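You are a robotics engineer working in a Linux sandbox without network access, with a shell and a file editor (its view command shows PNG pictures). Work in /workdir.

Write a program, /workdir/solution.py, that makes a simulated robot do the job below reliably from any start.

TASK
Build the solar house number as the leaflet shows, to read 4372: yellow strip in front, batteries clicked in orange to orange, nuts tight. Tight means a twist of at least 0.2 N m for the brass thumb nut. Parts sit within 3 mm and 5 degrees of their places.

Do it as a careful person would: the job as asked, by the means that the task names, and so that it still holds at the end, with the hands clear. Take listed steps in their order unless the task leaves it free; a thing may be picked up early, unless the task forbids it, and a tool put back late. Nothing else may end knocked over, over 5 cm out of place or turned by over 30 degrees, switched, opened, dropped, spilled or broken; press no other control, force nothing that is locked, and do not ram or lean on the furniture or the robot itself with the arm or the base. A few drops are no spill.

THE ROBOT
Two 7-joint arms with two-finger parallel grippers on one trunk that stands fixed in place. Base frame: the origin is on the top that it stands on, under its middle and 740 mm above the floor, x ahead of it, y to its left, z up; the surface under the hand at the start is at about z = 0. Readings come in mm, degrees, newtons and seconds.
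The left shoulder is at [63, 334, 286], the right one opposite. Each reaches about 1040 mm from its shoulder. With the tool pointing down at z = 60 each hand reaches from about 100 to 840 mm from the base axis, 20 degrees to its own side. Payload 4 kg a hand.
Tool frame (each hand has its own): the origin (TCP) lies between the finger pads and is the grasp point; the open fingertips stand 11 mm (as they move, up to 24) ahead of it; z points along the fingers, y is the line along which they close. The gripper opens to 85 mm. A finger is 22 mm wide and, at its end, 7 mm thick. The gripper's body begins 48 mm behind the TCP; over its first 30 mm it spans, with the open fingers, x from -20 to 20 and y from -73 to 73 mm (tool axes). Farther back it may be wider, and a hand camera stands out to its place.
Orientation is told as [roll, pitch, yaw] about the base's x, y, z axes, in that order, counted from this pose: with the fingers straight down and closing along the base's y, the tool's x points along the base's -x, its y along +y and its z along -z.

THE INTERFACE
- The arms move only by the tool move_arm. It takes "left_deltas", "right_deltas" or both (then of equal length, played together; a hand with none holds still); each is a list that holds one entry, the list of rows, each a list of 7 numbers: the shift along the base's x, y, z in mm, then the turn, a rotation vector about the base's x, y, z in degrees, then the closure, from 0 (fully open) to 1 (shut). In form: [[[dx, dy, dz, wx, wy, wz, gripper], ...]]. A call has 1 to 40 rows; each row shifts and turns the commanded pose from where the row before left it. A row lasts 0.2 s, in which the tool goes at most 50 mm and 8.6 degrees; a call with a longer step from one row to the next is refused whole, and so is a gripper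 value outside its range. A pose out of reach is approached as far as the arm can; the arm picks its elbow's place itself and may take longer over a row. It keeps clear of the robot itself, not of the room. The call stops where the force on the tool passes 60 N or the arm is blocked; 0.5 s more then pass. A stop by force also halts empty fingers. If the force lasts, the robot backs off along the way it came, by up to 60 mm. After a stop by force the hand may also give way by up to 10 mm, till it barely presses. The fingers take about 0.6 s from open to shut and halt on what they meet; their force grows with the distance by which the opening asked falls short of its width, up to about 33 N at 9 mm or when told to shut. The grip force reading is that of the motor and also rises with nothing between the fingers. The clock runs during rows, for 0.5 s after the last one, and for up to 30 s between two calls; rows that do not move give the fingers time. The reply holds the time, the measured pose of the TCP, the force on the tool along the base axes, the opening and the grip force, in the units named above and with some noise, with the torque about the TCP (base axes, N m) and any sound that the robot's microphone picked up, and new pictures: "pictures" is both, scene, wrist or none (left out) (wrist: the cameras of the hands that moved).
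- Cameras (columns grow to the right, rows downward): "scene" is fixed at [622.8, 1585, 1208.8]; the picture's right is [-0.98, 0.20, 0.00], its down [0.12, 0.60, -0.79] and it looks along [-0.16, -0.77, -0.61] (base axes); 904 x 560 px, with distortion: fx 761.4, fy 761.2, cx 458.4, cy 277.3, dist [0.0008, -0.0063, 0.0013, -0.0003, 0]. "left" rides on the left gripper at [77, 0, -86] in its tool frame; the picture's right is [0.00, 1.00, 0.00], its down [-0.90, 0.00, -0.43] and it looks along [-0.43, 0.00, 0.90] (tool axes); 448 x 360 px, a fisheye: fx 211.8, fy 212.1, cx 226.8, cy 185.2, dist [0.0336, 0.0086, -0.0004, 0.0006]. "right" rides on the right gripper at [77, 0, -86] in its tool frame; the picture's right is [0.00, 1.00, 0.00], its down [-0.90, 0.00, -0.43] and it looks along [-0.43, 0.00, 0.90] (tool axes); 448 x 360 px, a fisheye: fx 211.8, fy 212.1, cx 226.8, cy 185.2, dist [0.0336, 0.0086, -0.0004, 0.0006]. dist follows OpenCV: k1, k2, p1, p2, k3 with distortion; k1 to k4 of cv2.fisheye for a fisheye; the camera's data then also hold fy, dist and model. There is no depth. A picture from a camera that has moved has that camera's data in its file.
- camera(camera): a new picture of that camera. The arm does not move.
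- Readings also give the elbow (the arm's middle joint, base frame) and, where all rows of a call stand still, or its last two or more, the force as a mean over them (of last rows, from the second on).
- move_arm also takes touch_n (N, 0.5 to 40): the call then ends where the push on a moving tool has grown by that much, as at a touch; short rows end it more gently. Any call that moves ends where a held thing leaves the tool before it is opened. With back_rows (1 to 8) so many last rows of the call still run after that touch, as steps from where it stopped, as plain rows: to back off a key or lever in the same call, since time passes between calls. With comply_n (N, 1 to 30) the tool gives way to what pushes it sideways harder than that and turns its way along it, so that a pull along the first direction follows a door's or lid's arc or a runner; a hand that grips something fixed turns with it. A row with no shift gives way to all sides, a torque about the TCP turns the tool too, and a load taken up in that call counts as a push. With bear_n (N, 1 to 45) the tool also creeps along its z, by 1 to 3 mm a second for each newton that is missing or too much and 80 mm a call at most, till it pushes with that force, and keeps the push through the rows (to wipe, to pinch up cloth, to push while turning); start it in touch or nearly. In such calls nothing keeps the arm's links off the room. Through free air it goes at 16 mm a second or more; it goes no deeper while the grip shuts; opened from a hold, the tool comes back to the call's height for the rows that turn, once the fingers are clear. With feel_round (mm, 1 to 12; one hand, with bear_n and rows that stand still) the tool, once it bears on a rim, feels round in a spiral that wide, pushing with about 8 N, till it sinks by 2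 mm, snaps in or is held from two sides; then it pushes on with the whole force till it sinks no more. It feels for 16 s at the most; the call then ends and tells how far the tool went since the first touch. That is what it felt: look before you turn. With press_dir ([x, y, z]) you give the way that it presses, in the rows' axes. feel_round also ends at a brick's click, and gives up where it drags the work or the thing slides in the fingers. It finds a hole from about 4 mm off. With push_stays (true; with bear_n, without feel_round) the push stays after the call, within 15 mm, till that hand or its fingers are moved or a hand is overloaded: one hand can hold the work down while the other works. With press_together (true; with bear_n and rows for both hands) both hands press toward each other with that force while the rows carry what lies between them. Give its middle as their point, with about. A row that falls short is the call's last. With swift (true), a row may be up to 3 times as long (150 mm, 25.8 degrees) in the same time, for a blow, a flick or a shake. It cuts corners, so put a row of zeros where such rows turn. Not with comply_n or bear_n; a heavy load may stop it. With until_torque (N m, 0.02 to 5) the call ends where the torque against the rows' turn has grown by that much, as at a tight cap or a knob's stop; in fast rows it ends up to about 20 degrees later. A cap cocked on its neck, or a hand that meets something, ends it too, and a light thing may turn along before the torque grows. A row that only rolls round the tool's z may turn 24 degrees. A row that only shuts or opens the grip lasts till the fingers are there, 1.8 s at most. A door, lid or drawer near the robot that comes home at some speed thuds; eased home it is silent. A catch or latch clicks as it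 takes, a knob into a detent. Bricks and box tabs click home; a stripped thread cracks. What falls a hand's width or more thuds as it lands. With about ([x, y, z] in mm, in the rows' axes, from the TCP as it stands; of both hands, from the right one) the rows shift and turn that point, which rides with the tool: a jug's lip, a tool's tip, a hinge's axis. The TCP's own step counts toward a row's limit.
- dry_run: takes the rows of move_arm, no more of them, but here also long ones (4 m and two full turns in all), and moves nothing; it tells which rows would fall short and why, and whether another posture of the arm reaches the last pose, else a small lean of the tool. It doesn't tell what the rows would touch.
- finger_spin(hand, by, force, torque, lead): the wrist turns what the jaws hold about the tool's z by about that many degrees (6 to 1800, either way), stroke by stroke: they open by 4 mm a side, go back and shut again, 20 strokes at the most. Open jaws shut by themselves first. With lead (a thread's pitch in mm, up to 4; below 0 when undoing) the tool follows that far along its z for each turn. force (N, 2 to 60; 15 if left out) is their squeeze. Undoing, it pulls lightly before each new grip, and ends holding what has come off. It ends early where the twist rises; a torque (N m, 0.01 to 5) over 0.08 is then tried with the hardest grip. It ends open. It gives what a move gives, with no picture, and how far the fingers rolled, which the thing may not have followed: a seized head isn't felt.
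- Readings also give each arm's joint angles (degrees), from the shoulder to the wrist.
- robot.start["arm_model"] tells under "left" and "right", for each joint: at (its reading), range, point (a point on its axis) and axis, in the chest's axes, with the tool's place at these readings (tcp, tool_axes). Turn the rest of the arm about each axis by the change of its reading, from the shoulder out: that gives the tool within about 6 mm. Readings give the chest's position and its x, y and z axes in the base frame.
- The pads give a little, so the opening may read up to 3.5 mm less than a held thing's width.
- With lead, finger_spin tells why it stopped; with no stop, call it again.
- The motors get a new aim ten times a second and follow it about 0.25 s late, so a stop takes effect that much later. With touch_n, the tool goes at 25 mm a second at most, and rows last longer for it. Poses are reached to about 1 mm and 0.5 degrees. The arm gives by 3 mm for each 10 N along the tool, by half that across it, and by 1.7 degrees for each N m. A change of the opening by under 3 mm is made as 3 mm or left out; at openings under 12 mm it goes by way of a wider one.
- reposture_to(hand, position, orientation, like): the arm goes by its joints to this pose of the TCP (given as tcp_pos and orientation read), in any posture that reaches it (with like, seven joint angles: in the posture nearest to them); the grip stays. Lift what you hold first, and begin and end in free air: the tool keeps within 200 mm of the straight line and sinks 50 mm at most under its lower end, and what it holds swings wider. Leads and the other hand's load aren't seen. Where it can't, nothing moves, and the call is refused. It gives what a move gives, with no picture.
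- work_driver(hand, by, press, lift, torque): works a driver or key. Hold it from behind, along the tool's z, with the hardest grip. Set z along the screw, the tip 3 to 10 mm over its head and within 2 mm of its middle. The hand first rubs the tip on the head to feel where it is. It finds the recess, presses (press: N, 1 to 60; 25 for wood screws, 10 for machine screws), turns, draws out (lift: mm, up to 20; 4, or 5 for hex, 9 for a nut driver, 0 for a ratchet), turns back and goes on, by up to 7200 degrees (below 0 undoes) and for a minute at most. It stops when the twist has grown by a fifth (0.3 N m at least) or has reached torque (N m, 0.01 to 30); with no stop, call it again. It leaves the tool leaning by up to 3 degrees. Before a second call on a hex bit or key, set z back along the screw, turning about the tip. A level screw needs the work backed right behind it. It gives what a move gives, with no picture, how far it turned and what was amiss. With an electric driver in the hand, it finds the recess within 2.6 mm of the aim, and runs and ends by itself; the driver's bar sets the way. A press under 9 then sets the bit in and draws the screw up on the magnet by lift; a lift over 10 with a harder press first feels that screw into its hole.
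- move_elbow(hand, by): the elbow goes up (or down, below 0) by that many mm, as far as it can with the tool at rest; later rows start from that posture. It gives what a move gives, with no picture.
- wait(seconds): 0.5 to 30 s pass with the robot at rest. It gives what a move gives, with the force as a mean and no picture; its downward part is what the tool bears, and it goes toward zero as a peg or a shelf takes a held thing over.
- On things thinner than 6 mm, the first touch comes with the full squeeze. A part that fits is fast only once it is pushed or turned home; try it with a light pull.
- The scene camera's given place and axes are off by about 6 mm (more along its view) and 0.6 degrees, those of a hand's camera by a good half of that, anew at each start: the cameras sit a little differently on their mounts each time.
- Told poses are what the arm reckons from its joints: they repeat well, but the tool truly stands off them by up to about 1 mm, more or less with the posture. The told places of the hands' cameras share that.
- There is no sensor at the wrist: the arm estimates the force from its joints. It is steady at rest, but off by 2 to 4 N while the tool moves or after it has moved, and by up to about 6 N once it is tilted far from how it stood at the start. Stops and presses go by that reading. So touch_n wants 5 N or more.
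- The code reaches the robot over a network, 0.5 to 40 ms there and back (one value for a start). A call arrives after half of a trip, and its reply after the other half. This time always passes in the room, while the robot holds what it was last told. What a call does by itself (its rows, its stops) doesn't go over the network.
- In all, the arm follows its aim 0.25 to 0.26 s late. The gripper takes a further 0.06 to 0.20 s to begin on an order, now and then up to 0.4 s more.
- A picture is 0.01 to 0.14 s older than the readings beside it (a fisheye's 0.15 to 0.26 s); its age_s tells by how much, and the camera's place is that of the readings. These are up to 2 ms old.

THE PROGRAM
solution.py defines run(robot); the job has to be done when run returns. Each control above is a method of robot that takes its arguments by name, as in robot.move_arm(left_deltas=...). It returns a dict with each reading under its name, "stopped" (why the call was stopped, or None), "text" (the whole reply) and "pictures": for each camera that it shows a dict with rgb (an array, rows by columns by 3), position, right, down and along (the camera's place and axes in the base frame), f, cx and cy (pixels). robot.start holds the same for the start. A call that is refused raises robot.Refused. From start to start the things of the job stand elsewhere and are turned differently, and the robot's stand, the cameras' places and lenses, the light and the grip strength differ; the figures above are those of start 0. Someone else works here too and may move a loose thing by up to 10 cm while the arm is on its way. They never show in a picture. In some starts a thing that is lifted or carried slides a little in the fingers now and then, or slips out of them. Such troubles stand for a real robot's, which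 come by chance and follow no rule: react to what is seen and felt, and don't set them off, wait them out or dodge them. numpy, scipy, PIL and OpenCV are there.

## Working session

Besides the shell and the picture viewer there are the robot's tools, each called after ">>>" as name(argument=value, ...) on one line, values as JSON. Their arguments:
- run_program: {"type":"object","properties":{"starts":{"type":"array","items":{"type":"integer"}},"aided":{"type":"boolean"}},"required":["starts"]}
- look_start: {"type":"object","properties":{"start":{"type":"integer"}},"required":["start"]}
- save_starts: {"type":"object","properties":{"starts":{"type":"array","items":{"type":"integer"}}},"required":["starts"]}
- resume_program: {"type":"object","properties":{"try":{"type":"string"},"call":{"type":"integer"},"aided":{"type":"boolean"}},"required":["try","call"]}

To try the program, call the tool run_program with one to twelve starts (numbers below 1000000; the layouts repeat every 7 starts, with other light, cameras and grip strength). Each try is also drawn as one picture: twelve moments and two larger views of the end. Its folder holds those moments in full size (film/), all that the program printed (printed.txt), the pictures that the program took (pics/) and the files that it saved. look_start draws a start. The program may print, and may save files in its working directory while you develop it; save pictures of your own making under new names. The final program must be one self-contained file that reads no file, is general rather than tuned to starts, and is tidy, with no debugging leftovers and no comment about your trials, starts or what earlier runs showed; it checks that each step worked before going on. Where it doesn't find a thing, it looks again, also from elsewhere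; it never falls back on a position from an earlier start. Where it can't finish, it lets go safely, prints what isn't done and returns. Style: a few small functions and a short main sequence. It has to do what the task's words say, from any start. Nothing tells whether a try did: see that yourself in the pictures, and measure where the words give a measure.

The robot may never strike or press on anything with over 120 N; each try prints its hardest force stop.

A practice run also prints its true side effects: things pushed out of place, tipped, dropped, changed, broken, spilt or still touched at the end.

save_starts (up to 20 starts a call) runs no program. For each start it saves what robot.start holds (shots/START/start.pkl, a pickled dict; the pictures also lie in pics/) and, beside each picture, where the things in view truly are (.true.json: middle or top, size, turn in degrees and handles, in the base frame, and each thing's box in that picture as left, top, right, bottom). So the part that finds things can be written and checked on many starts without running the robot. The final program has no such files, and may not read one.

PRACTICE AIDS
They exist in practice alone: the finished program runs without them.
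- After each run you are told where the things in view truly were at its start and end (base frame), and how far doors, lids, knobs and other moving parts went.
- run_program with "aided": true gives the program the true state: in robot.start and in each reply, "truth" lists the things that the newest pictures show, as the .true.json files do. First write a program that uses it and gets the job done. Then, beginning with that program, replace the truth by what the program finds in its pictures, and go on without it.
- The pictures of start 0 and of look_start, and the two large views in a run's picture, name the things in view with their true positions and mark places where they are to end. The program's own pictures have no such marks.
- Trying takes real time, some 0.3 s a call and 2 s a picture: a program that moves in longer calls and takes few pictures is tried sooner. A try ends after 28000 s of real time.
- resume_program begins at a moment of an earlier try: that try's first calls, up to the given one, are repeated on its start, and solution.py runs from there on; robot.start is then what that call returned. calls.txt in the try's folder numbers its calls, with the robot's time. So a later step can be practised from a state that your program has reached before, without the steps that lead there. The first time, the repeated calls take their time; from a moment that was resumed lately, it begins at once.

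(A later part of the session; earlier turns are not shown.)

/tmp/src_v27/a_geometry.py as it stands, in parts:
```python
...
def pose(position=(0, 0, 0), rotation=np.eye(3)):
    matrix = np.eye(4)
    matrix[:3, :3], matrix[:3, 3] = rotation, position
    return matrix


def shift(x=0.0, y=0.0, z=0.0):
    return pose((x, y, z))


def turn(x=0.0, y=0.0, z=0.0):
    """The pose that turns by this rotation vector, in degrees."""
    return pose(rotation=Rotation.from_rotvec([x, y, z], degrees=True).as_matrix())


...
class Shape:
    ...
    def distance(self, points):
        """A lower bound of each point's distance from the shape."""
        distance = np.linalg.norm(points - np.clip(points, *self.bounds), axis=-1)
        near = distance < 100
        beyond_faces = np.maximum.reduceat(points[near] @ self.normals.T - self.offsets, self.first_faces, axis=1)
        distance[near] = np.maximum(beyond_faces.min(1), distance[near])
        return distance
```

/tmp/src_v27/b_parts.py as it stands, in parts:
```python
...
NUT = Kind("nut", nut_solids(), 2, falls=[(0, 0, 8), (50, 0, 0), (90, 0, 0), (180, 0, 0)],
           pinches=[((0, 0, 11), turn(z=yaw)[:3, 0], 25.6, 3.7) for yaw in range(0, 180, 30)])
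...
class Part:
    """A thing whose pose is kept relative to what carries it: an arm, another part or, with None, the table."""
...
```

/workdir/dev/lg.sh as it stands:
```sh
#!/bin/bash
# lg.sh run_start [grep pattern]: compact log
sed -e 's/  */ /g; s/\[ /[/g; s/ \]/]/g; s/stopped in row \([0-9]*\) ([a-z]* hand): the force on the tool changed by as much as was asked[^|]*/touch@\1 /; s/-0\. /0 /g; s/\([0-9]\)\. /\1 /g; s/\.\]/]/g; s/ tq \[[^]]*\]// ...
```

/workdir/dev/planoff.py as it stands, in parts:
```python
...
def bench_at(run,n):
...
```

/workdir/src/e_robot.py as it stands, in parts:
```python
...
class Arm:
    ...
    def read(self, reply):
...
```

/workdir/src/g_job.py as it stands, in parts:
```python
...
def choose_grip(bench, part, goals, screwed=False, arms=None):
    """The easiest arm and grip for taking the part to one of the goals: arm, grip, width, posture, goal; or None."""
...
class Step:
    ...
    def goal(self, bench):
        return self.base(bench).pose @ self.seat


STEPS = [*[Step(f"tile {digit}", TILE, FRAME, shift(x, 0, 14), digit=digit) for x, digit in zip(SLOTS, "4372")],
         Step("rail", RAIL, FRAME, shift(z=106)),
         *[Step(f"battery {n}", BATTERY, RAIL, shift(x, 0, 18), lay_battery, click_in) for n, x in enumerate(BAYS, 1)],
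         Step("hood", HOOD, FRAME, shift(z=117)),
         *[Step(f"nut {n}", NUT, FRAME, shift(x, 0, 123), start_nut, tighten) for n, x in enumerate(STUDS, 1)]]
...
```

>>> resume_program(try="037_start76", call=197, aided=true)

```text
start 76: the program ran to its end; ended at 456 s after 69 calls; force stops 0; side effects: none; picture: runs/039_start76/film.png
truly, at the start (base frame, mm): house number frame middle [340.0, 304.0, 65.0], turned -95.0 degrees; number four tile middle [257.0, 585.0, 53.0], turned -89.0 degrees; number three tile middle [148.0, 544.0, 53.0], turned -89.0 degrees; number seven tile middle [255.0, 665.0, 53.0], turned -89.0 degrees; number two tile middle [144.0, 700.0, 53.0], turned -89.0 degrees; lamp rail middle [195.0, 316.0, 11.0], turned -73.0 degrees; solar panel hood middle [379.0, -105.0, 12.0], turned -78.0 degrees; solar light battery middle [113.0, 73.0, 13.0], turned 9.0 degrees; solar light battery middle [120.0, 32.0, 13.0], turned -171.0 degrees; solar light battery middle [126.0, -10.0, 13.0], turned 9.0 degrees; brass thumb nut middle [262.0, -87.0, 8.0], turned -66.0 degrees; brass thumb nut middle [150.0, -129.0, 8.0], turned -104.0 degrees; leaflet middle [618.0, 450.0, 133.0], turned -82.0 degrees; grooved tile rack middle [201.0, 623.0, 11.0], turned -89.0 degrees; number five tile middle [146.0, 622.0, 53.0], turned -89.0 degrees; cell rest middle [120.0, 32.0, 4.0], turned -81.0 degrees
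truly, at the end (base frame, mm): house number frame middle [340.0, 304.0, 65.0], turned -95.0 degrees; number four tile middle [348.0, 406.0, 59.0], turned -94.0 degrees; number three tile middle [342.0, 338.0, 59.0], turned -95.0 degrees; number seven tile middle [337.0, 270.0, 59.0], turned -95.0 degrees; lamp rail middle [339.0, 305.0, 117.0], turned -95.0 degrees; solar panel hood middle [379.0, -105.0, 12.0], turned -78.0 degrees; solar light battery middle [347.0, 371.0, 124.0], turned -95.0 degrees; solar light battery middle [120.0, 32.0, 13.0], turned -171.0 degrees; solar light battery middle [126.0, -10.0, 13.0], turned 9.0 degrees; brass thumb nut middle [262.0, -87.0, 8.0], turned -66.0 degrees; brass thumb nut middle [150.0, -129.0, 8.0], turned -104.0 degrees; leaflet middle [618.0, 450.0, 133.0], turned -82.0 degrees; grooved tile rack middle [201.0, 623.0, 11.0], turned -89.0 degrees; number five tile middle [146.0, 622.0, 53.0], turned -89.0 degrees; cell rest middle [120.0, 32.0, 4.0], turned -81.0 degrees
```

```bash
cd /workdir; dev/lg.sh 039_start76 "." 200; cat runs/039_start76/printed.txt
```

```text
[3 t372] ===== battery 1
[3 t372] route right [64 57 -5 37 -2 68 21] -> [-110 9 0 74 0 97 0] c 30 vias 1 cpu 0.6
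[7 t383] route left [-106 9 6 74 -1 97 1] -> [-8 6 0 123 0 51 -77] c 30 vias 0 cpu 0.1
[13 t394] reply left [347.6 371.2 162.4] f [1.7, -0.6, 3.6] w 0.0 | touch@9 | 
[14 t396] reply left [348 371 162.4] f [0.5, -0.8, 5.3] w 0.0 | touch@7 | 
[14 t396] touch 38 height 7.26 aside before [-0.6 -0.06] after [1.5 0.34] f [0.5 -0.8 5.3]
[19 t402] reply left [348.7 380.6 164.5] f [1.6, 1.2, 4.1] w 0.0 | touch@9 | 
[20 t403] reply left [349 380.2 164.3] f [2.6, 1.1, 4.7] w 0.0 | touch@7 | 
[20 t403] touch 38 height 9.12 aside before [-0.09 -0.46] after [1.51 0.04] f [2.6 1.1 4.7]
[25 t409] reply left [346.6 353.7 158.5] f [2.5, -0.8, 5.0] w 0.0 | touch@10 | 
[26 t411] reply left [346.2 354.2 158.6] f [1.8, -1.2, 3.2] w 0.0 | touch@7 | 
[26 t411] touch 38 height 3.33 aside before [0.24 -0.2] after [0.84 0.1] f [1.8 -1.2 3.2]
[31 t417] reply left [346.7 365.2 161] f [0.4, -0.1, 3.5] w 0.0 | touch@10 | 
[32 t418] reply left [347.2 365.2 161.1] f [1.8, -0.1, 5.3] w 0.0 | touch@7 | 
[32 t418] touch 38 height 5.80 aside before [-0.26 0.25] after [0.84 -0.25] f [1.8 -0.1 5.3]
[36 t422] SETBACK the battery did not click in
[37 t423] pick battery left lean 0 [-8 6 0 122 0 52 -77]
[38 t424] route left [-9 7 1 122 -2 52 -74] -> [-8 6 0 122 0 52 -77] c 30 vias 0 cpu 0.1
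[40 t426] fit v2 battery 0.70 d[-0.9 0.4 0 0 0 -0.5] err [0.1 -1.5 0.7] yaw 0.8 tilt 26
[42 t427] fit v3 battery 0.65 d[0.7 -0.3 0 0 0 -1.6] err [0.3 -0.7 0.7] yaw -0.8 tilt 26
[46 t432] fit v4 rail 0.91 d[-0.9 0.3 -4.3 0 0 -0.2] err [-0.2 1.2 -0.4] yaw 0.1 tilt 0
[46 t432] X7 lift -0.2796757593430925
[47 t433] route left [-8 6 1 122 0 53 -74] -> [-22 10 0 120 -14 57 -54] c 30 vias 0 cpu 0.1
[49 t436] fit v5 battery 0.86 d[0 -0.1 0.2 0 -0.1 -0] err [0.6 -0.7 0.8] yaw 0.3 tilt 23
[49 t436] fit v5 frame 0.68 d[-1.1 0.1 0 0 0 -0.2] err [-1.6 -0.7 -0.5] yaw 0.3 tilt 0 ; rail 0.95 d[-0.3 0.2 0.1 0 0 -0.1] err [-0.4 1.1 -0] yaw 0.0 tilt 0
[52 t438] fit v6 battery 0.85 d[0 0 -0.1 0 0 -0] err [0.4 -0.1 0.1] yaw -0.2 tilt 23
[52 t438] fit v6 frame 0.81 d[-0.3 -0.9 0 0 0 -0] err [-0.7 -0.8 -0.5] yaw 0.2 tilt 0 ; rail 0.95 d[-0.7 0 -0.1 0 0 0] err [-0.1 0.9 -0.1] yaw -0.0 tilt 0
[56 t443] reply left [346.4 376 148.2] f [1.9, 0.2, 1.0] w 13.6 | touch@9 | 
[57 t445] reply left [346.8 375.6 144.9] f [0.9, 1.0, 2.3] w 13.6 | touch@5 | heard: snap
[57 t445] touch 9 height 0.54 aside before [-0.01 0.36] after [0.59 -0.24] f [0.9 1 2.3]
[62 t451] reply left [346.3 367 156.1] f [1.7, 1.1, 3.0] w 0.0 | touch@12 | 
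[62 t451] touch 38 height -0.67 aside before [-0.59 0.52] after [0.91 0.32] f [1.7 1.1 3]
```

```bash
cd /workdir; ls; ls dev src; wc -l src/*; cp -r src /tmp/src_v28; cat dev/build.sh; cat dev/planoff.py
```

```text
dev
pics
runs
shots
solution.py
src
start0
v
dev:
base.py
build.sh
cases.py
crop.py
e1.py
e2.py
e3.py
e4.py
e5.py
e6.py
ed.py
extra0.py
fake.py
fit1.pkl
fit1.py
fit2.py
hb.py
hooks.py
kin0.py
lg.sh
lg2.sh
lib.py
mkresume.py
model4.py
mont.py
mount4.pkl
moved.py
off.py
ortho.py
p1.py
p2.py
p3.py
p4.py
p5.py
p6.py
p7.py
planoff.py
proj.py
refit.py
s1.py
show.py
stats.pkl
t1.py
t2.py
t_arm.py
t_bias.py
t_cal.py
t_fall.py
t_fall2.py
t_find.py
t_flip.py
t_hand.py
t_leaf.py
t_load.py
t_load.sh
t_load_sum.py
t_move.py
t_plan.py
t_rand.py
t_s1.py
t_survey.py
t_top.py
t_track.py
t_why.py
vis0.py
x1.py
x10.py
x11.py
x2.py
x3.py
x4.py
x5.py
x6.py
x7.py
x8.py
x9.py

src:
a_geometry.py
b_parts.py
c_arm.py
d_vision.py
e_robot.py
f_look.py
g_job.py
  140 src/a_geometry.py
  121 src/b_parts.py
  125 src/c_arm.py
  302 src/d_vision.py
  227 src/e_robot.py
  255 src/f_look.py
  494 src/g_job.py
 1664 total
#!/bin/bash
# build.sh [extra files...]: sources + extras -> solution.py
cd /workdir; cat src/*.py "$@" > solution.py; python3 -c "import ast;ast.parse(open('solution.py').read())"; wc -l solution.py
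"""A bench with the kinematic stand-in, in the state of a saved view."""
import sys; sys.path.insert(0,'/workdir/dev'); from refit import *
from fake import Fake
def bench_at(run,n):
    v,P=scene(run,n); start=int(run.split('start')[1])%7
    r=Fake(globals(),start); b=Bench(r); b.parts=P; b.floor=ABOVE_PARTS; b.frame=parts_of(b,FRAME)[0]
    A=dict(zip(HANDS,b.arms))
    for a in b.arms: choose_parking(a,parts_of(b,WALL)[0]); r.q[a.hand]=a.parked
    r.q[v.d['hand']]=v.d['joints']; b.active=A[v.d['hand']]
    for a in b.arms: a.read(r.reply())
    for p in P:
        if isinstance(p.carrier,OffArm): p.carrier=b.active; b.active.load=p
    b.bare=[Part(p.kind,p.pose) for p in scene(run,12)[1] if p.kind in (RAIL,HOOD,NUT,BATTERY,TILE)]
    return b
```

```bash
cd /workdir; cat src/g_job.py
```

```text
# ---------------------------------------------------------------- handling parts

LEANS = (0, -10, 10, -20, 20, -32, 32, -45, 45)
OFFSETS = ((0, 0), (1.3, 0), (-1.3, 0), (0, 1.6), (0, -1.6), (2.6, 0), (-2.6, 0))
ROOM_TO_LET_GO, STAND_OFF, STROKE, TIGHT = 10, 100, 200, 0.32


def opening(width):
    """How far the jaws open to go down round a part this wide."""
    return min(width + 18, 70)


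def grips(part):
    """Ways to pinch the part from above, the plainest first: cost, tool pose in the part's frame and width."""
    options = []
    for (point, across, width, bite), side, lean in itertools.product(part.kind.pinches, (1, -1), LEANS):
        point, across = place(part.pose, point), side * part.pose[:3, :3] @ across
        sine, cosine = np.sin(np.radians(lean)), np.cos(np.radians(lean))
        if part.kind is NUT:  # the pads stay centred on its rim
            aside, depth = 0, min(bite, (point[2] - NUT.lowest(part.pose) - 1.3 - PAD * abs(sine)) / cosine)
        else:  # the pads' lowest corner comes to the pinch
            aside, depth = PAD * sine, (bite - PAD * abs(sine) * (1 - abs(sine))) / cosine
        if abs(across[2]) < 0.72 and depth > -0.5:
            tool = shift(*point) @ facing(Z - across[2] * across, across) @ turn(y=lean) @ shift(aside, 0, depth - fingertip(width))
            cost = 3 * abs(lean) + 60 * abs(across[2]) + 2 * np.linalg.norm((point - part.middle)[:2]) + width / 2
            options.append((cost, inverse(part.pose) @ tool, width))
    return sorted(options, key=lambda option: option[0])


def misgiving(bench, tool):
    """A cost for grips like those that have failed."""
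    return sum(50 * (tool[:3, 1] @ failed[:3, 1]) ** 20 + 50 * (gap(tool, failed)[1] < 5)
               for failed in bench.failed if gap(tool, failed)[0] < 30)


def drawn_back(tool, distance):
    """The tool pose drawn up by this distance in the plane between the pads."""
    return shift(*distance * unit(Z - tool[2, 1] * tool[:3, 1])) @ tool


def raised(kind, where):
    """The part's pose when lifted straight up to be carried."""
    return shift(z=max(CARRY_HEIGHT - kind.lowest(where), 0)) @ where


def way_down(bench, arm, kind, grip, width, goal, screwed=False):
    """Cost, posture above the goal and the goal as the part is turned there, for setting down a part in this grip."""
    balls, options = np.r_[hand_balls(width), load_balls(Part(kind, inverse(grip)))], [(np.inf, None, goal)]
    angles, asides = range(0, 360, 45) if kind is NUT else [0], (-105, 105) if kind in (RAIL, HOOD) else [0]
    for angle, aside in itertools.product(angles, asides):
        turned = goal @ turn(z=angle)
        way = [raised(kind, turned) @ shift(y=aside), raised(kind, turned), turned]
        way += [turned @ turn(z=-share * STROKE) for share in (0.5, 1) if screwed]
        lean = 180 - slant(turned @ grip)
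        if lean < (8 if screwed else 72):
            cost, posture = bench.approach(arm, [where @ grip for where in way], balls, width + ROOM_TO_LET_GO)
            options.append((cost + lean ** 2 / 20, posture, turned))
    return min(options, key=lambda option: option[0])


def choose_grip(bench, part, goals, screwed=False, arms=None):
    """The easiest arm and grip for taking the part to one of the goals: arm, grip, width, posture, goal; or None."""
    best, least = None, np.inf
    for (cost, grip, width), arm in itertools.product(grips(part), arms or bench.arms):
        tool = part.pose @ grip
        doubt = misgiving(bench, tool)
        cost += SWITCH_COST * (arm is not bench.active) + doubt
        if cost < least - 15 and doubt < 180 and not (screwed and grip[2, 2] > -0.99):
            way = [raised(part.kind, part.pose) @ grip, drawn_back(tool, 45), tool]
            taking, posture = bench.approach(arm, way, hand_balls(opening(width)), opening(width), part)
            for goal in goals if cost + taking < least else ():
                with bench.without(part):
                    total = cost + taking + way_down(bench, arm, part.kind, grip, width, goal, screwed)[0]
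                if total < least:
                    best, least = (arm, grip, width, posture, goal), total
                    break
    return best


def take(bench, arm, part, grip, width):
    """Go down round the part and shut the fingers on it."""
    arm.move(part.pose @ grip, touch_n=12)
    error = inverse(arm.pose) @ part.pose @ grip
    if np.linalg.norm(error[:3, 3]) > 2.5:
        raise Setback(f"the fingers did not get down round the {part.kind.name}")
    arm.grip(0)
    if abs(arm.width - width) > 3:
        if part.carrier not in bench.arms:
            forget(bench, part)
        raise Setback(f"the fingers missed the {part.kind.name}")
    bench.failed = [tool for tool in bench.failed if gap(tool, arm.pose)[1] > 5]
    part.local, part.carrier, arm.load = shift(error[0, 3], 0, error[2, 3]) @ inverse(grip), arm, part


def ease_out(bench, arm):
    """Lift a battery a little way off the rail; if the rail comes up with it, set both down again."""
    gripped, rail = arm.pose, parts_of(bench, RAIL)[0]
    arm.reach(shift(z=9) @ gripped)
    if rail_lift(bench, rail, arm.look()) > 4.5:
        arm.touch_down(gripped, 9, 2)
        let_go(arm, None, shift(*arm.load.middle) @ turn(z=heading(arm.load.pose)))
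        raise Setback("the battery is wedged in its bay")


def pick(bench, part, arm, grip, width, posture):
    bench.failed.append(part.pose @ grip)
    arm.grip(opening(width))
    bench.bring(arm, posture)
    track_loose(bench, arm, part, 4)
    arm.reach(drawn_back(part.pose @ grip, 45))
    track_loose(bench, arm, part, 2)
    perched = over_frame(bench, part.middle, 0)
    bench.bare += [] if perched else [Part(part.kind, part.pose)]
    take(bench, arm, part, grip, width)
    if perched and part.kind is BATTERY:
        ease_out(bench, arm)
    rise(arm)


def rise(arm):
    """Go up clear of the parts; jaws that are tilted sideways first draw back along their pads."""
    def lowest():
        return arm.load.kind.lowest(arm.load.pose) if arm.load else arm.pose[2, 3] - 25

    if abs(arm.pose[2, 1]) > 0.1 and lowest() < 80:
        arm.reach(drawn_back(arm.pose, 35))
    if lowest() < CARRY_HEIGHT - 5:
        arm.reach(shift(z=CARRY_HEIGHT - lowest()) @ arm.pose)


def let_go(arm, carrier, where):
    part, arm.load = arm.load, None
    part.carrier, part.grip, part.local = carrier, inverse(part.local), where
    arm.grip(arm.width + ROOM_TO_LET_GO)


def carry(bench, goals, screwed=False):
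    """Take the held part to above the first goal at which it can be set down; returns that as it is turned there."""
    arm = bench.active
    for goal in goals:
        cost, posture, turned = way_down(bench, arm, arm.load.kind, inverse(arm.load.local), float(arm.width), goal, screwed)
        if cost < np.inf:
            bench.bring(arm, posture)
            return turned
    raise Setback(f"the {arm.load.kind.name} cannot be set down in this grip")


def holding(arm, where):
    """The tool pose that puts the held part there."""
    return where @ inverse(arm.load.local)


def on_the_spot(part, tilt):
    """Poses at various headings in which the part, tilted this much about its x, rests where it is now."""
    turns = [turn(z=yaw) @ turn(x=tilt) @ shift(*-part.kind.middle) for yaw in range(0, 360, 45)]
    return [shift(*part.middle[:2], max(part.kind.lowest(part.pose), 0) - part.kind.lowest(where)) @ where for where in turns]


def spare_places(bench, part):
    """Upright poses for the part: where it has fallen, and places that its like, the rail or the hood have left bare."""
    places = on_the_spot(part, 0) if part.tilt > 45 and part.kind.lowest(part.pose) < 4 else []
    for bare in [bare for bare in bench.bare if bare.tilt < 1]:
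        if bare.kind is part.kind:
            places += [bare.pose, bare.pose @ turn(z=180)]
        elif bare.kind in (RAIL, HOOD) and part.kind in (BATTERY, NUT):
            places += [bare.pose @ shift(x, 0, -part.kind.lowest(shift())) for x in (0, -70, 70, -130, 130)]
    return [where for where in places if all(
        other.kind.shape.distance(place(inverse(other.pose) @ where, part.kind.shape.corners)).min() > 12
        for other in bench.parts if other is not part)]


def put_down(bench, goals):
    arm = bench.active
    goal = carry(bench, [shift(z=slack) @ goal for goal in goals for slack in (0, 4, 10)])
    arm.reach(holding(arm, shift(z=25) @ goal), 0.5)
    height = arm.touch_down(holding(arm, goal), 8, 3)
    let_go(arm, None, shift(z=min(height, 0)) @ goal)
    rise(arm)


def restage(bench, part, goal):
    """Stand the part where it can be taken to the goal, or lay it on its back on the way there; tells whether it could."""
    with bench.without(part):
        places = [where for where in spare_places(bench, part)
                  if choose_grip(bench, Part(part.kind, where), [goal], part.kind is NUT)]
    plan = choose_grip(bench, part, places)
    if not plan and part.tilt > 100 and part.kind not in (RAIL, HOOD):
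        plan = choose_grip(bench, part, [shift(z=10) @ where for where in on_the_spot(part, -90)])
    if plan:
        fallen = part.tilt > 1
        pick(bench, part, *plan[:4])
        put_down(bench, [plan[4]])
        if fallen:
            forget(bench, part)
    return bool(plan)


def rock_level(bench, rail):
    """Stroke over the raised edge of a rail that lies overturned and tipped, so that it rocks onto its contacts."""
    level = Part(RAIL, shift(*rail.middle[:2], 22) @ turn(z=heading(rail.pose)) @ turn(x=180))
    forget(bench, rail)
    plan = choose_grip(bench, level, [level.pose])
    if not plan:
        raise Missing("the rail is out of reach")
    arm, grip, _, posture, _ = plan
    arm.grip(0)
    bench.bring(arm, posture)
    for aside in np.array([-20, 25]) * np.sign(rail.pose[2, 1]):
        arm.move(shift(z=20) @ level.pose @ shift(y=aside) @ grip, touch_n=12)
    rise(arm)


def meeting(bench, giver, taker, options):
    """The first grip in which the taker can get the giver's part from it in mid-air, with a posture for each arm."""
    first, back = inverse(giver.load.local), shift(z=-STAND_OFF)
    for grip, width in options:
        balls, held, costs = hand_balls(opening(width)), hand_balls(giver.width), []
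        if ball_gaps(place(grip, balls[:, :3]), balls[:, 3], place(first, held[:, :3]), held[:, 3]).min() > 12:
            for x, spin in itertools.product((340, 420), range(0, 360, 45)):
                where = shift(x, 0, 420) @ facing(giver.chain.shoulder * Y) @ turn(z=spin)
                where = where @ inverse(facing((grip - first)[:3, 2])) @ shift(*-giver.load.kind.middle)
                giving, offered = bench.approach(giver, [where @ first, where @ first @ back], giver.balls())
                taking, ready = bench.approach(taker, [where @ grip @ back, where @ grip], balls)
                costs.append((giving + taking, offered, ready))
            cost, offered, ready = min(costs, key=lambda option: option[0])
            if cost < np.inf:
                return grip, width, offered, ready
    raise Setback(f"the {giver.load.kind.name} cannot be handed over in this grip")


def hand_over(bench, part, goal):
    """Lift a part that lies wrong side up with one hand, and take it from there with the other."""
    for giver, taker in bench.arms, bench.arms[::-1]:
        plan = choose_grip(bench, part, [part.pose], arms=[giver])
        with bench.without(part):
            options = plan and [(grip, width) for _, grip, width in grips(Part(part.kind, goal))
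                                if way_down(bench, taker, part.kind, grip, width, goal, part.kind is NUT)[0] < np.inf]
        if options:
            break
    else:
        raise Missing(f"the {part.kind.name} is out of reach")
    pick(bench, part, *plan[:4])
    grip, width, offered, ready = meeting(bench, giver, taker, options)
    bench.travel(giver, offered)
    taker.grip(opening(width))
    bench.travel(taker, ready)
    try:
        take(bench, taker, part, grip, width)
    finally:
        bench.active, idle = part.carrier, bench.other(part.carrier)
        idle.load = None
        idle.grip(OPEN)
        idle.reach(idle.pose @ shift(z=-STAND_OFF))


def fetch(bench, step):
    """Get a part for this step into a hand, putting it down on the way if it needs another grip; returns the part.

    One that has dropped into its seat is left there, with a hand above it.
    """
    goal = step.goal(bench)
    for _ in range(6):
        parts = find(bench, step.kind, step.digit, step.kind.lowest(goal))
        parts = [part for part in parts if over_frame(bench, part.middle, 0)] or parts
        parts.sort(key=lambda part: gap(part.pose, goal)[0] + 10 * part.tilt)
        for part in parts:
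            if part.kind is HOOD and gap(part.pose, goal)[1] > 90:
                part.local = part.local @ turn(z=180)
            plan = part.digit == step.digit and choose_grip(bench, part, [goal], step.kind is NUT)
            if plan and part.distance(goal) < 7:
                bench.bring(plan[0], plan[3])
                part.carrier, part.local, part.grip = step.base(bench), step.seat, plan[1]
                return part
            if plan:
                pick(bench, part, *plan[:4])
                return part
        if step.kind is RAIL and 120 < parts[0].tilt < 165:
            rock_level(bench, parts[0])
        elif not restage(bench, parts[0], goal):
            if parts[0].digit != step.digit:
                break
            hand_over(bench, parts[0], goal)
            return parts[0]
    raise Missing(f"the {step.kind.name} cannot be brought into a good grip")


# ---------------------------------------------------------------- the steps of the leaflet

def line_up(bench, step, entry):
    """Hold the part just over where it enters, entry mm above its seat, at one small offset after another.

    Yields the tool pose at which the part would be seated.
    """
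    arm = bench.active
    turned = inverse(step.goal(bench)) @ carry(bench, [step.goal(bench)], step.kind is NUT)
    view = arm.look()
    track_load(bench, view)
    track_frame(bench, view, 4)
    arm.reach(holding(arm, raised(step.kind, step.goal(bench) @ turned)))
    for offset in OFFSETS:
        arm.reach(holding(arm, shift(z=entry + 14) @ step.goal(bench) @ turned))
        view = arm.look()
        track_load(bench, view)
        if step.kind not in (RAIL, HOOD):
            track_frame(bench, view, 1.5)
        target = holding(arm, step.goal(bench) @ shift(*offset) @ turned)
        arm.reach(shift(z=entry + 4) @ target, 0.4)
        yield target
        arm.reach(shift(z=entry + 6 + target[2, 3] - arm.pose[2, 3]) @ arm.pose)
    raise Setback(f"the {step.kind.name} does not go in")


def circle(arm):
    """Press lightly and go round in small circles, so that what rests on a rim finds its way in."""
    shares = np.linspace(0, 1, 37)
    path = 2.4 * np.sin(np.pi * shares) * np.exp(6j * np.pi * shares)
    arm.play([[step.real, step.imag, 0, 0, 0, 0] for step in np.diff(path)], bear_n=7, press_dir=[0, 0, -1])


def feel_round(arm, width):
    arm.play(np.zeros((3, 6)), bear_n=10, feel_round=width, press_dir=[0, 0, -1])


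def slot_in(bench, step):
    """Tiles slide down between the posts, the rail and the hood over the studs."""
    arm, entry = bench.active, {TILE: 66, RAIL: 23, HOOD: 13}[step.kind]
    for target in line_up(bench, step, entry):
        height = arm.touch_down(target, 10)
        if height > entry / 6 + 1 and step.kind is not TILE:
            circle(arm)
            height = arm.touch_down(shift(z=target[2, 3] - arm.pose[2, 3]) @ arm.pose, 10)
        if height <= entry / 6 + 1:
            return let_go(arm, step.base(bench), step.seat)


def lay_battery(bench, step):
    """Lay a battery on its clips, feeling for the way between the contacts."""
    arm = bench.active
    for target in line_up(bench, step, 12):
        if arm.touch_down(target, 9, 2) > 3:
            feel_round(arm, 4)
        if gap(arm.pose, target)[0] < 9:
            return let_go(arm, step.base(bench), step.seat)


def press_on(arm, point, force):
    """Press on a part with shut fingertips; returns how far above the point its top then is."""
    arm.reach(shift(z=25) @ arm.pose)
    arm.grip(0)
    lowest = np.clip(-20 * arm.pose[2, 0], -1, 1) * PAD, 0, fingertip(0)
    on_top = shift(*point - place(arm.pose, lowest)) @ arm.pose
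    arm.reach(shift(z=14) @ on_top)
    height = arm.touch_down(on_top, force, 3)
    arm.reach(shift(z=25) @ on_top)
    return height


def click_in(bench, battery):
    """Press a battery home, also toward its ends; one that stays cocked has to be taken anew."""
    def press(x):
        return press_on(bench.active, place(battery.pose, (x, 0, 6.9)), 38)

    height, drop = press(0), 0
    if 2 < height < 9:
        drop = press(-12) - press(12)
        height = press(0)
    bench.active.grip(opening(BATTERY.pinches[0][2]))
    rise(bench.active)
    if height > 9 or resemblance(BATTERY, shift(z=max(height, 0)) @ battery.pose, [bench.active.look()]) < 0.6:
        forget(bench, battery)
        raise Setback("the battery is not in its bay")
    if height > 2:
        cocked = shift(z=np.clip(abs(drop), height - 2.3, height)) @ turn(y=np.degrees(np.arctan(drop / 24)))
        battery.local, battery.carrier = battery.pose @ cocked, None
        raise Setback("the battery did not click in")


def start_nut(bench, step):
    """Feel a nut onto its stud and give it a first turn."""
    arm, target = bench.active, next(line_up(bench, step, 6))
    arm.move(shift(z=4) @ target, 1, touch_n=6)
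    feel_round(arm, 3)
    rows, centre = np.tile([0, 0, 0, 0, 0, -STROKE / 25], (25, 1)), arm.load.pose[:3, 3] - arm.pose[:3, 3]
    arm.play(rows, bear_n=8, press_dir=[0, 0, -1], about=centre.tolist())
    seat = shift(*arm.load.pose[:2, 3], step.goal(bench)[2, 3]) @ turn(z=heading(target @ arm.load.local))
    let_go(arm, step.base(bench), inverse(step.base(bench).pose) @ seat)


def tighten(bench, nut):
    """Run a nut down and tighten it; if it doesn't get tight on its seat, take it off again."""
    arm, width = bench.active, NUT.pinches[0][2]
    grip = shift(*place(nut.pose, (0, 0, 9.5 + fingertip(width)))) @ facing(Z, (nut.pose @ nut.grip)[:3, 1])

    def spin(**options):
        arm.aim_jaws(width + ROOM_TO_LET_GO)
        arm.reach(shift(z=max(arm.pose[2, 3] - grip[2, 3], 0)) @ grip @ turn(z=STROKE / 2))
        arm.reach(grip)
        arm.read(arm.robot.finger_spin(hand=arm.hand, **options))
        if arm.width < width - 3:
            forget(bench, nut)
            raise Setback("the nut fell off its stud")
        return str(arm.reply["stopped"])

    tight = any("torque asked for" in spin(by=720, torque=TIGHT, lead=1) for _ in range(4))
    if tight and press_on(arm, place(nut.pose, (0, 0, 16)), 8) < 2.5:
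        return
    for _ in range(2):
        spin(by=-1800, torque=2 * TIGHT, lead=-1)
        if arm.width < width + 3:
            nut.local, nut.carrier, arm.load = inverse(arm.pose) @ shift(z=6) @ nut.pose, arm, nut
            arm.grip(0)
            raise Setback("the nut does not get tight")
    raise Missing("the nut is stuck")


class Step:
    """One part to be fitted: what it is, on which part it is seated and where, how it is put there and made fast."""

    def __init__(self, name, kind, base_kind, seat, put=slot_in, fasten=None, digit=None):
        self.name, self.kind, self.base_kind, self.seat = name, kind, base_kind, seat
        self.put, self.fasten, self.digit = put, fasten, digit

    def base(self, bench):
        return parts_of(bench, self.base_kind)[0]

    def goal(self, bench):
        return self.base(bench).pose @ self.seat


STEPS = [*[Step(f"tile {digit}", TILE, FRAME, shift(x, 0, 14), digit=digit) for x, digit in zip(SLOTS, "4372")],
         Step("rail", RAIL, FRAME, shift(z=106)),
         *[Step(f"battery {n}", BATTERY, RAIL, shift(x, 0, 18), lay_battery, click_in) for n, x in enumerate(BAYS, 1)],
         Step("hood", HOOD, FRAME, shift(z=117)),
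         *[Step(f"nut {n}", NUT, FRAME, shift(x, 0, 123), start_nut, tighten) for n, x in enumerate(STUDS, 1)]]


def recover(bench, put_back):
    """After a setback, come up clear of the parts and, if asked, put the held one back where it was taken."""
    arm, part = bench.active, bench.active.load
    if part and arm.width < 4:
        forget(bench, part)
        arm.load = None
    if not arm.load:
        arm.grip(arm.width + ROOM_TO_LET_GO)
    rise(arm)
    if arm.load and put_back:
        put_down(bench, [bench.bare[-1].pose, *spare_places(bench, part)])
        bench.failed.append(part.pose @ part.grip)
        forget(bench, part)


def carry_out(bench, step):
    part = None
    for attempt in range(12):
        try:
            if attempt:
                recover(bench, put_back=attempt % 3 == 0 or bench.active.load is not part)
            if part not in bench.parts or part.carrier is not step.base(bench):
                part = bench.active.load or fetch(bench, step)
            if bench.active.load:
                step.put(bench, step)
            if step.fasten:
                step.fasten(bench, part)
            return rise(bench.active)
        except (Setback, bench.active.robot.Refused) as setback:
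            reason = setback
    raise Missing(reason)


def withdraw(bench):
    """Put back what is held, or else set it down where it is, and take the hand clear."""
    arm = bench.active
    with contextlib.suppress(Setback, arm.robot.Refused):
        recover(bench, put_back=True)
    with contextlib.suppress(Setback, arm.robot.Refused):
        if arm.load:
            arm.move(shift(z=-10 - arm.load.kind.lowest(arm.load.pose)) @ arm.pose, 10, touch_n=8)
            let_go(arm, None, arm.load.pose)
            rise(arm)
        bench.travel(arm, arm.parked)


def run(robot):
    bench, remaining = Bench(robot), list(STEPS)
    try:
        survey(bench)
        while remaining:
            carry_out(bench, remaining[0])
            remaining.pop(0)
    except (Setback, Missing, robot.Refused) as reason:
        print(f"Not done: {', '.join(step.name for step in remaining)} ({reason})")
    withdraw(bench)
```

```bash
cd /workdir; cat > /tmp/t78.py <<'E'
import sys; sys.path.insert(0,'/workdir/dev')
exec(open('/workdir/dev/planoff.py').read())
import time
b=bench_at('037_start78',66)
for p in b.parts: print(p.kind.name,p.digit,np.round(p.pose[:3,3]),round(p.tilt), type(p.carrier).__name__)
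for p in list(b.parts):
    if p.kind is NUT and p.pose[2,3]>60: b.parts.remove(p)
for a in b.arms: a.load=None
n=Part(NUT,shift(459,344,123)@turn(z=147)); b.parts.append(n)
st=STEPS[-2]; g=st.goal(b); print(np.round(g[:3,3]))
t=time.time(); pl=choose_grip(b,n,[g],True); print(pl and (pl[0].hand,pl[2]),time.time()-t, n.distance(g))
E
dev/build.sh dev/hooks.py; python3 /tmp/t78.py; dev/lg.sh 037_start78 | tail -30; cat dev/hooks.py
```

```text
1757 solution.py
stand None [0. 0. 0.] 0 NoneType
frame None [366. 244.   0.] 0 NoneType
leaflet None [578. 106.   0.] 0 NoneType
hood None [364. 245. 117.] 0 Part
rail None [364. 244. 105.] 0 Part
tile None [437. 317.  14.] 0 Part
tile None [390. 268.  14.] 0 Part
tile None [449. 656.   8.] 0 NoneType
tile None [342. 219.  14.] 0 Part
tile None [295. 170.  14.] 0 Part
battery None [364. 244. 123.] 0 Part
battery None [318. 196. 123.] 0 Part
battery None [409. 292. 123.] 0 Part
nut None [-89.  76.   0.] 0 NoneType
wall None [668. -68.   0.] 0 NoneType
[470. 352. 123.]
('left', 25.6) 2.187279462814331 30.356899145254822
[293 t551] route right [61 54 -1 41 1 82 -16] -> [97 24 0 97 0 59 -13] c 30 vias 1 cpu 0.3
[296 t557] fit v57 nut 0.90 d[-1 -0.7 0 0 0 0] 
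[298 t559] fit v58 nut 0.90 d[0 -0.2 0 0 0 0] 
[301 t565] route right [97 24 -1 97 0 59 -13] -> [65 21 0 102 0 57 -45] c 30 vias 0 cpu 0.1
[303 t570] nutmove [] [231.7 45.5 56.5] q7 -45 f [-2.2 0.4 -2.8] [-0.1, -0.32, -0.06]
[304 t570] nutmove [] [231.7 45.5 56.3] q7 -45 f [-2.2 0.3 -2.8] [-0.07, -0.33, -0.08]
[305 t571] nutmove [] [231.6 43.8 55] q7 -45 f [-2 0.2 -3.9] [-0.06, -0.31, -0.06]
[306 t574] reply right [231.7 44.7 30.4] f [-2.0, 0.5, -2.8] w 25.1 | touch@11 | 
[306 t574] nutmove ['touch_n'] [231.7 44.7 30.4] q7 -45 f [-2 0.5 -2.8] [-0.14, -0.29, 0.01]
[306 t574] touch 8 height -0.30 aside before [0.05 -0.99] after [0.15 -0.09] f [-2 0.5 -2.8]
[308 t577] pick nut left lean 0 [59 11 0 116 0 53 -79]
[309 t582] route right [65 21 -1 103 1 56 -45] -> [20 -15 0 97 0 99 0] c 30 vias 0 cpu 0.1
[310 t585] route left [-105 9 6 74 -1 97 2] -> [59 11 0 116 0 53 -79] c 30 vias 0 cpu 0.1
[314 t595] fit v59 nut 0.71 d[-0.1 -0.1 0 0 0 0] 
[316 t597] fit v60 nut 0.70 d[0.1 -0.3 0 0 0 0] 
[319 t603] route left [60 11 0 115 0 54 -80] -> [11 20 20 103 -8 58 -109] c 30 vias 1 cpu 0.1
[322 t608] fit v61 nut 0.76 d[2.3 0.1 0 0 0 0] 
[322 t608] SLID [2.3 0.1 0 0 0 0] 
[322 t608] fit v61 frame 0.88 d[1.4 -1.7 0 0 0 -0.1] ; rail 0.60 d[-0.1 -0.9 -0.1 0 0 0.2] ; hood 0.89 d[0.4 -1.2 -0.3 0 0 -0.1] 
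[325 t611] fit v62 nut 0.81 d[-0.1 -0.1 0 0 0 0] 
[325 t611] fit v62 frame 0.83 d[0.3 0.1 0 0 0 0.1] ; rail 0.39 d[-0.2 -0.6 -0.1 0 0 0.2] ; hood 0.89 d[0.3 -0.6 -0.2 0 0 -0] 
[328 t614] reply left [471.7 350.4 166.6] f [-1.4, -0.8, -1.2] w 0.0 | touch@3 | 
[328 t614] SETBACK the nut slipped out of the fingers
[330 t615] route left [13 21 22 103 -9 57 -109] -> [-40 -2 0 110 -37 72 -72] c 30 vias 0 cpu 0.1
[332 t619] route left [-31 -2 9 110 -36 72 -72] -> [58 4 0 121 36 69 -121] c 30 vias 0 cpu 0.1
[335 t626] route left [58 4 -1 121 36 69 -121] -> [26 21 0 80 15 95 -58] c 30 vias 0 cpu 0.1
[338 t632] route left [28 21 2 80 14 95 -57] -> [-26 20 0 77 -20 99 -23] c 30 vias 0 cpu 0.1
[340 t636] spot nut [63, 64, 65, 66] [([-89.0, 76.0, 8.0], -126, 0, None, ''), ([459.0, 344.0, 131.0], 147, 0, None, 'new')] cpu 25
[340 t636] truth []
[341 t667] route left [-24 20 3 77 -21 99 -22] -> [-110 9 0 74 0 97 0] c 30 vias 0 cpu 0.1

# ---- development hooks
import pickle, time, os
np.set_printoptions(precision=2, suppress=True, linewidth=220)
DEV = dict(n=0, t=0, calls=0, truth=None)
def log(*a):
    with open('log.txt', 'a') as f: print(f"[{DEV['calls']} t{DEV['t']:.0f}]", *a, file=f)
_read = Arm.read
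def _dev_read(self, reply):
    DEV['t'] = reply['time_s']
    if reply is not self.robot.start: DEV['calls'] += 1
    if reply.get('truth'): DEV['truth'] = reply['truth']
    extra = [l for l in reply['text'].split('\n') if l and not l.startswith(('left', 'right', 'chest', 'time_s', 'truth', 'stopped', 'picture'))]
    if reply is not self.robot.start and (reply['stopped'] or extra):
        log('  reply', self.hand, np.array(reply[self.hand + '_tcp_pos']), 'f', reply[self.hand + '_ft_force'], 'tq', reply[self.hand + '_ft_torque'], 'w', reply[self.hand + '_grip_width'], '|', str(reply['stopped'])[:110], '|', ' / '.join(extra)[:300])
    _read(self, reply)
Arm.read = _dev_read
_view = View.__init__
def _dev_view(self, picture, arm):
    _view(self, picture, arm)
    DEV['n'] += 1; self.number = DEV['n']
    b = DEV.get('bench')
    def cname(c): return None if c is None else (c.hand if isinstance(c, Arm) else b.parts.index(c) if c in b.parts else None)
    state = [(p.kind.name, p.local, cname(p.carrier), p.pose) for p in b.parts] if b else []
    pic = dict(picture); pic['rgb'] = np.array(pic['rgb'])
    pickle.dump(dict(pic=pic, truth=arm.reply.get('truth'), tool=arm.pose, w=float(arm.width), hand=arm.hand, mount=arm.camera.local, state=state, joints=arm.joints, t=DEV['t']), open(f'v{self.number:03d}.pkl', 'wb'))
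View.__init__ = _dev_view
_bench = Bench.__init__
def _dev_bench(self, robot):
    DEV['bench'] = self; _bench(self, robot)
Bench.__init__ = _dev_bench
def _dev_setback(self, *a):
    Exception.__init__(self, *a); log('SETBACK', *a)
Setback.__init__ = _dev_setback
_route = Bench.route
def _dev_route(self, arm, goal, c):
    t = time.process_time(); r = _route(self, arm, goal, c)
    log('route', arm.hand, arm.joints.round(), '->', goal.round(), 'c', c, 'vias', len(r) - 1, 'cpu %.1f' % (time.process_time() - t)); return r
Bench.route = _dev_route
def _true(part):
    """Error against the truth, where the aided run tells it."""
    T = [t for t in DEV['truth'] or [] if part.kind.name in t['name'] and 'rack' not in t['name']]
    if not T or not isinstance(part, Part): return ''
    sh = part.kind.shape; c = place(part.pose, [0, 0, {'frame': 64.5, 'rail': 11, 'hood': 12, 'tile': 45, 'battery': 0, 'nut': 8}.get(part.kind.name, 0)])
    t = min(T, key=lambda t: np.linalg.norm(c - t['centre'])); R = turn(z=t['yaw'])[:3, :3]
    return 'err %s yaw %.1f tilt %s' % (((c - t['centre']) @ R).round(1), (heading(part.pose) - t['yaw'] + 90) % 180 - 90, t['tilt'])
_fit = fit
def fit(pairs, freedom, others, reaches=(6, 3, 2), pivot=None):
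    before = {p: p.local for p in freedom}; r = _fit(pairs, freedom, others, reaches, pivot)
    if reaches not in ((9, 5, 3, 2), (8, 6, 4, 3, 2, 1.3)) and (len({v for v, _ in pairs}) == 1 or len(freedom) > 1):
        log('fit v%d' % pairs[0][0].number, ' ; '.join('%s %.2f d%s %s' % (p.kind.name if p.kind else 'cam', r.get(p, -1), step_between(before[p], p.local).round(1), _true(p) if p.kind else '') for p in freedom))
    return r
_spot = spot
def spot(bench, kind, views, centre, radius, rough=False, level=None):
    fallen = level; t = time.process_time(); r = _spot(bench, kind, views, centre, radius, rough, level)
    log('spot', kind.name, [v.number for v in views] if fallen else '', [(p.middle.round().tolist(), round(heading(p.pose)), round(p.tilt), p.digit, 'new' * (p in r)) for p in loose(bench, kind)], 'cpu %.0f' % (time.process_time() - t))
    if fallen: log('truth', [(t['name'][7:10], t['centre'], t['yaw'], t['tilt']) for t in DEV['truth'] or [] if kind.name in t['name'] and 'rack' not in t['name']])
    return r
_carry_out = carry_out
def carry_out(bench, step):
    log('=====', step.name); return _carry_out(bench, step)
_pick = pick
def pick(bench, part, arm, grip, width, posture):
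    log('pick', part.kind.name, arm.hand, 'lean %.0f' % np.degrees(np.arccos(np.clip(-(part.pose @ grip)[2, 2], -1, 1))), posture.round()); return _pick(bench, part, arm, grip, width, posture)
_touch = Arm.touch_down
def _dev_touch(self, target, force, *a):
    e = (self.pose - target)[:2, 3]; r = _touch(self, target, force, *a); log('touch', force, 'height %.2f' % r, 'aside before', e, 'after', (self.pose - target)[:2, 3], 'f', self.force); return r
Arm.touch_down = _dev_touch
_track_load = track_load
def track_load(bench, view):
    before = view.arm.load.local; _track_load(bench, view); d = step_between(before, view.arm.load.local)
    if np.abs(d).max() > 1.5: log('SLID', d.round(1), _true(view.arm.load))
_play = Arm.play
def _dev_play(self, steps, **options):
    _play(self, steps, **options)
    if self.load and self.load.kind is NUT and self.pose[2, 3] < 150: log('   nutmove', list(options), self.pose[:3, 3], 'q7 %.0f' % self.joints[6], 'f', self.force, self.reply[self.hand + '_ft_torque'])
Arm.play = _dev_play
_fetch_h = fetch
def fetch(bench, step):
    if DEV['t'] > 2600: raise Missing('dev time cap')
    return _fetch_h(bench, step)
SEARCH_TIME = 2400
_arm_init = Arm.__init__
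def _dev_arm_init(self, robot, hand):
    _arm_init(self, robot, hand)
    if not DEV.get('wrapped'):
        DEV['wrapped'] = True; rp = robot.reposture_to
        def reposture_to(**k):
            try: return rp(**k)
            except robot.Refused as e: log('REFUSED', k['hand'], np.round(k['like']), str(e)[:200]); raise
        try: robot.reposture_to = reposture_to
        except Exception as e: log('cannot wrap', e)
Arm.__init__ = _dev_arm_init
```

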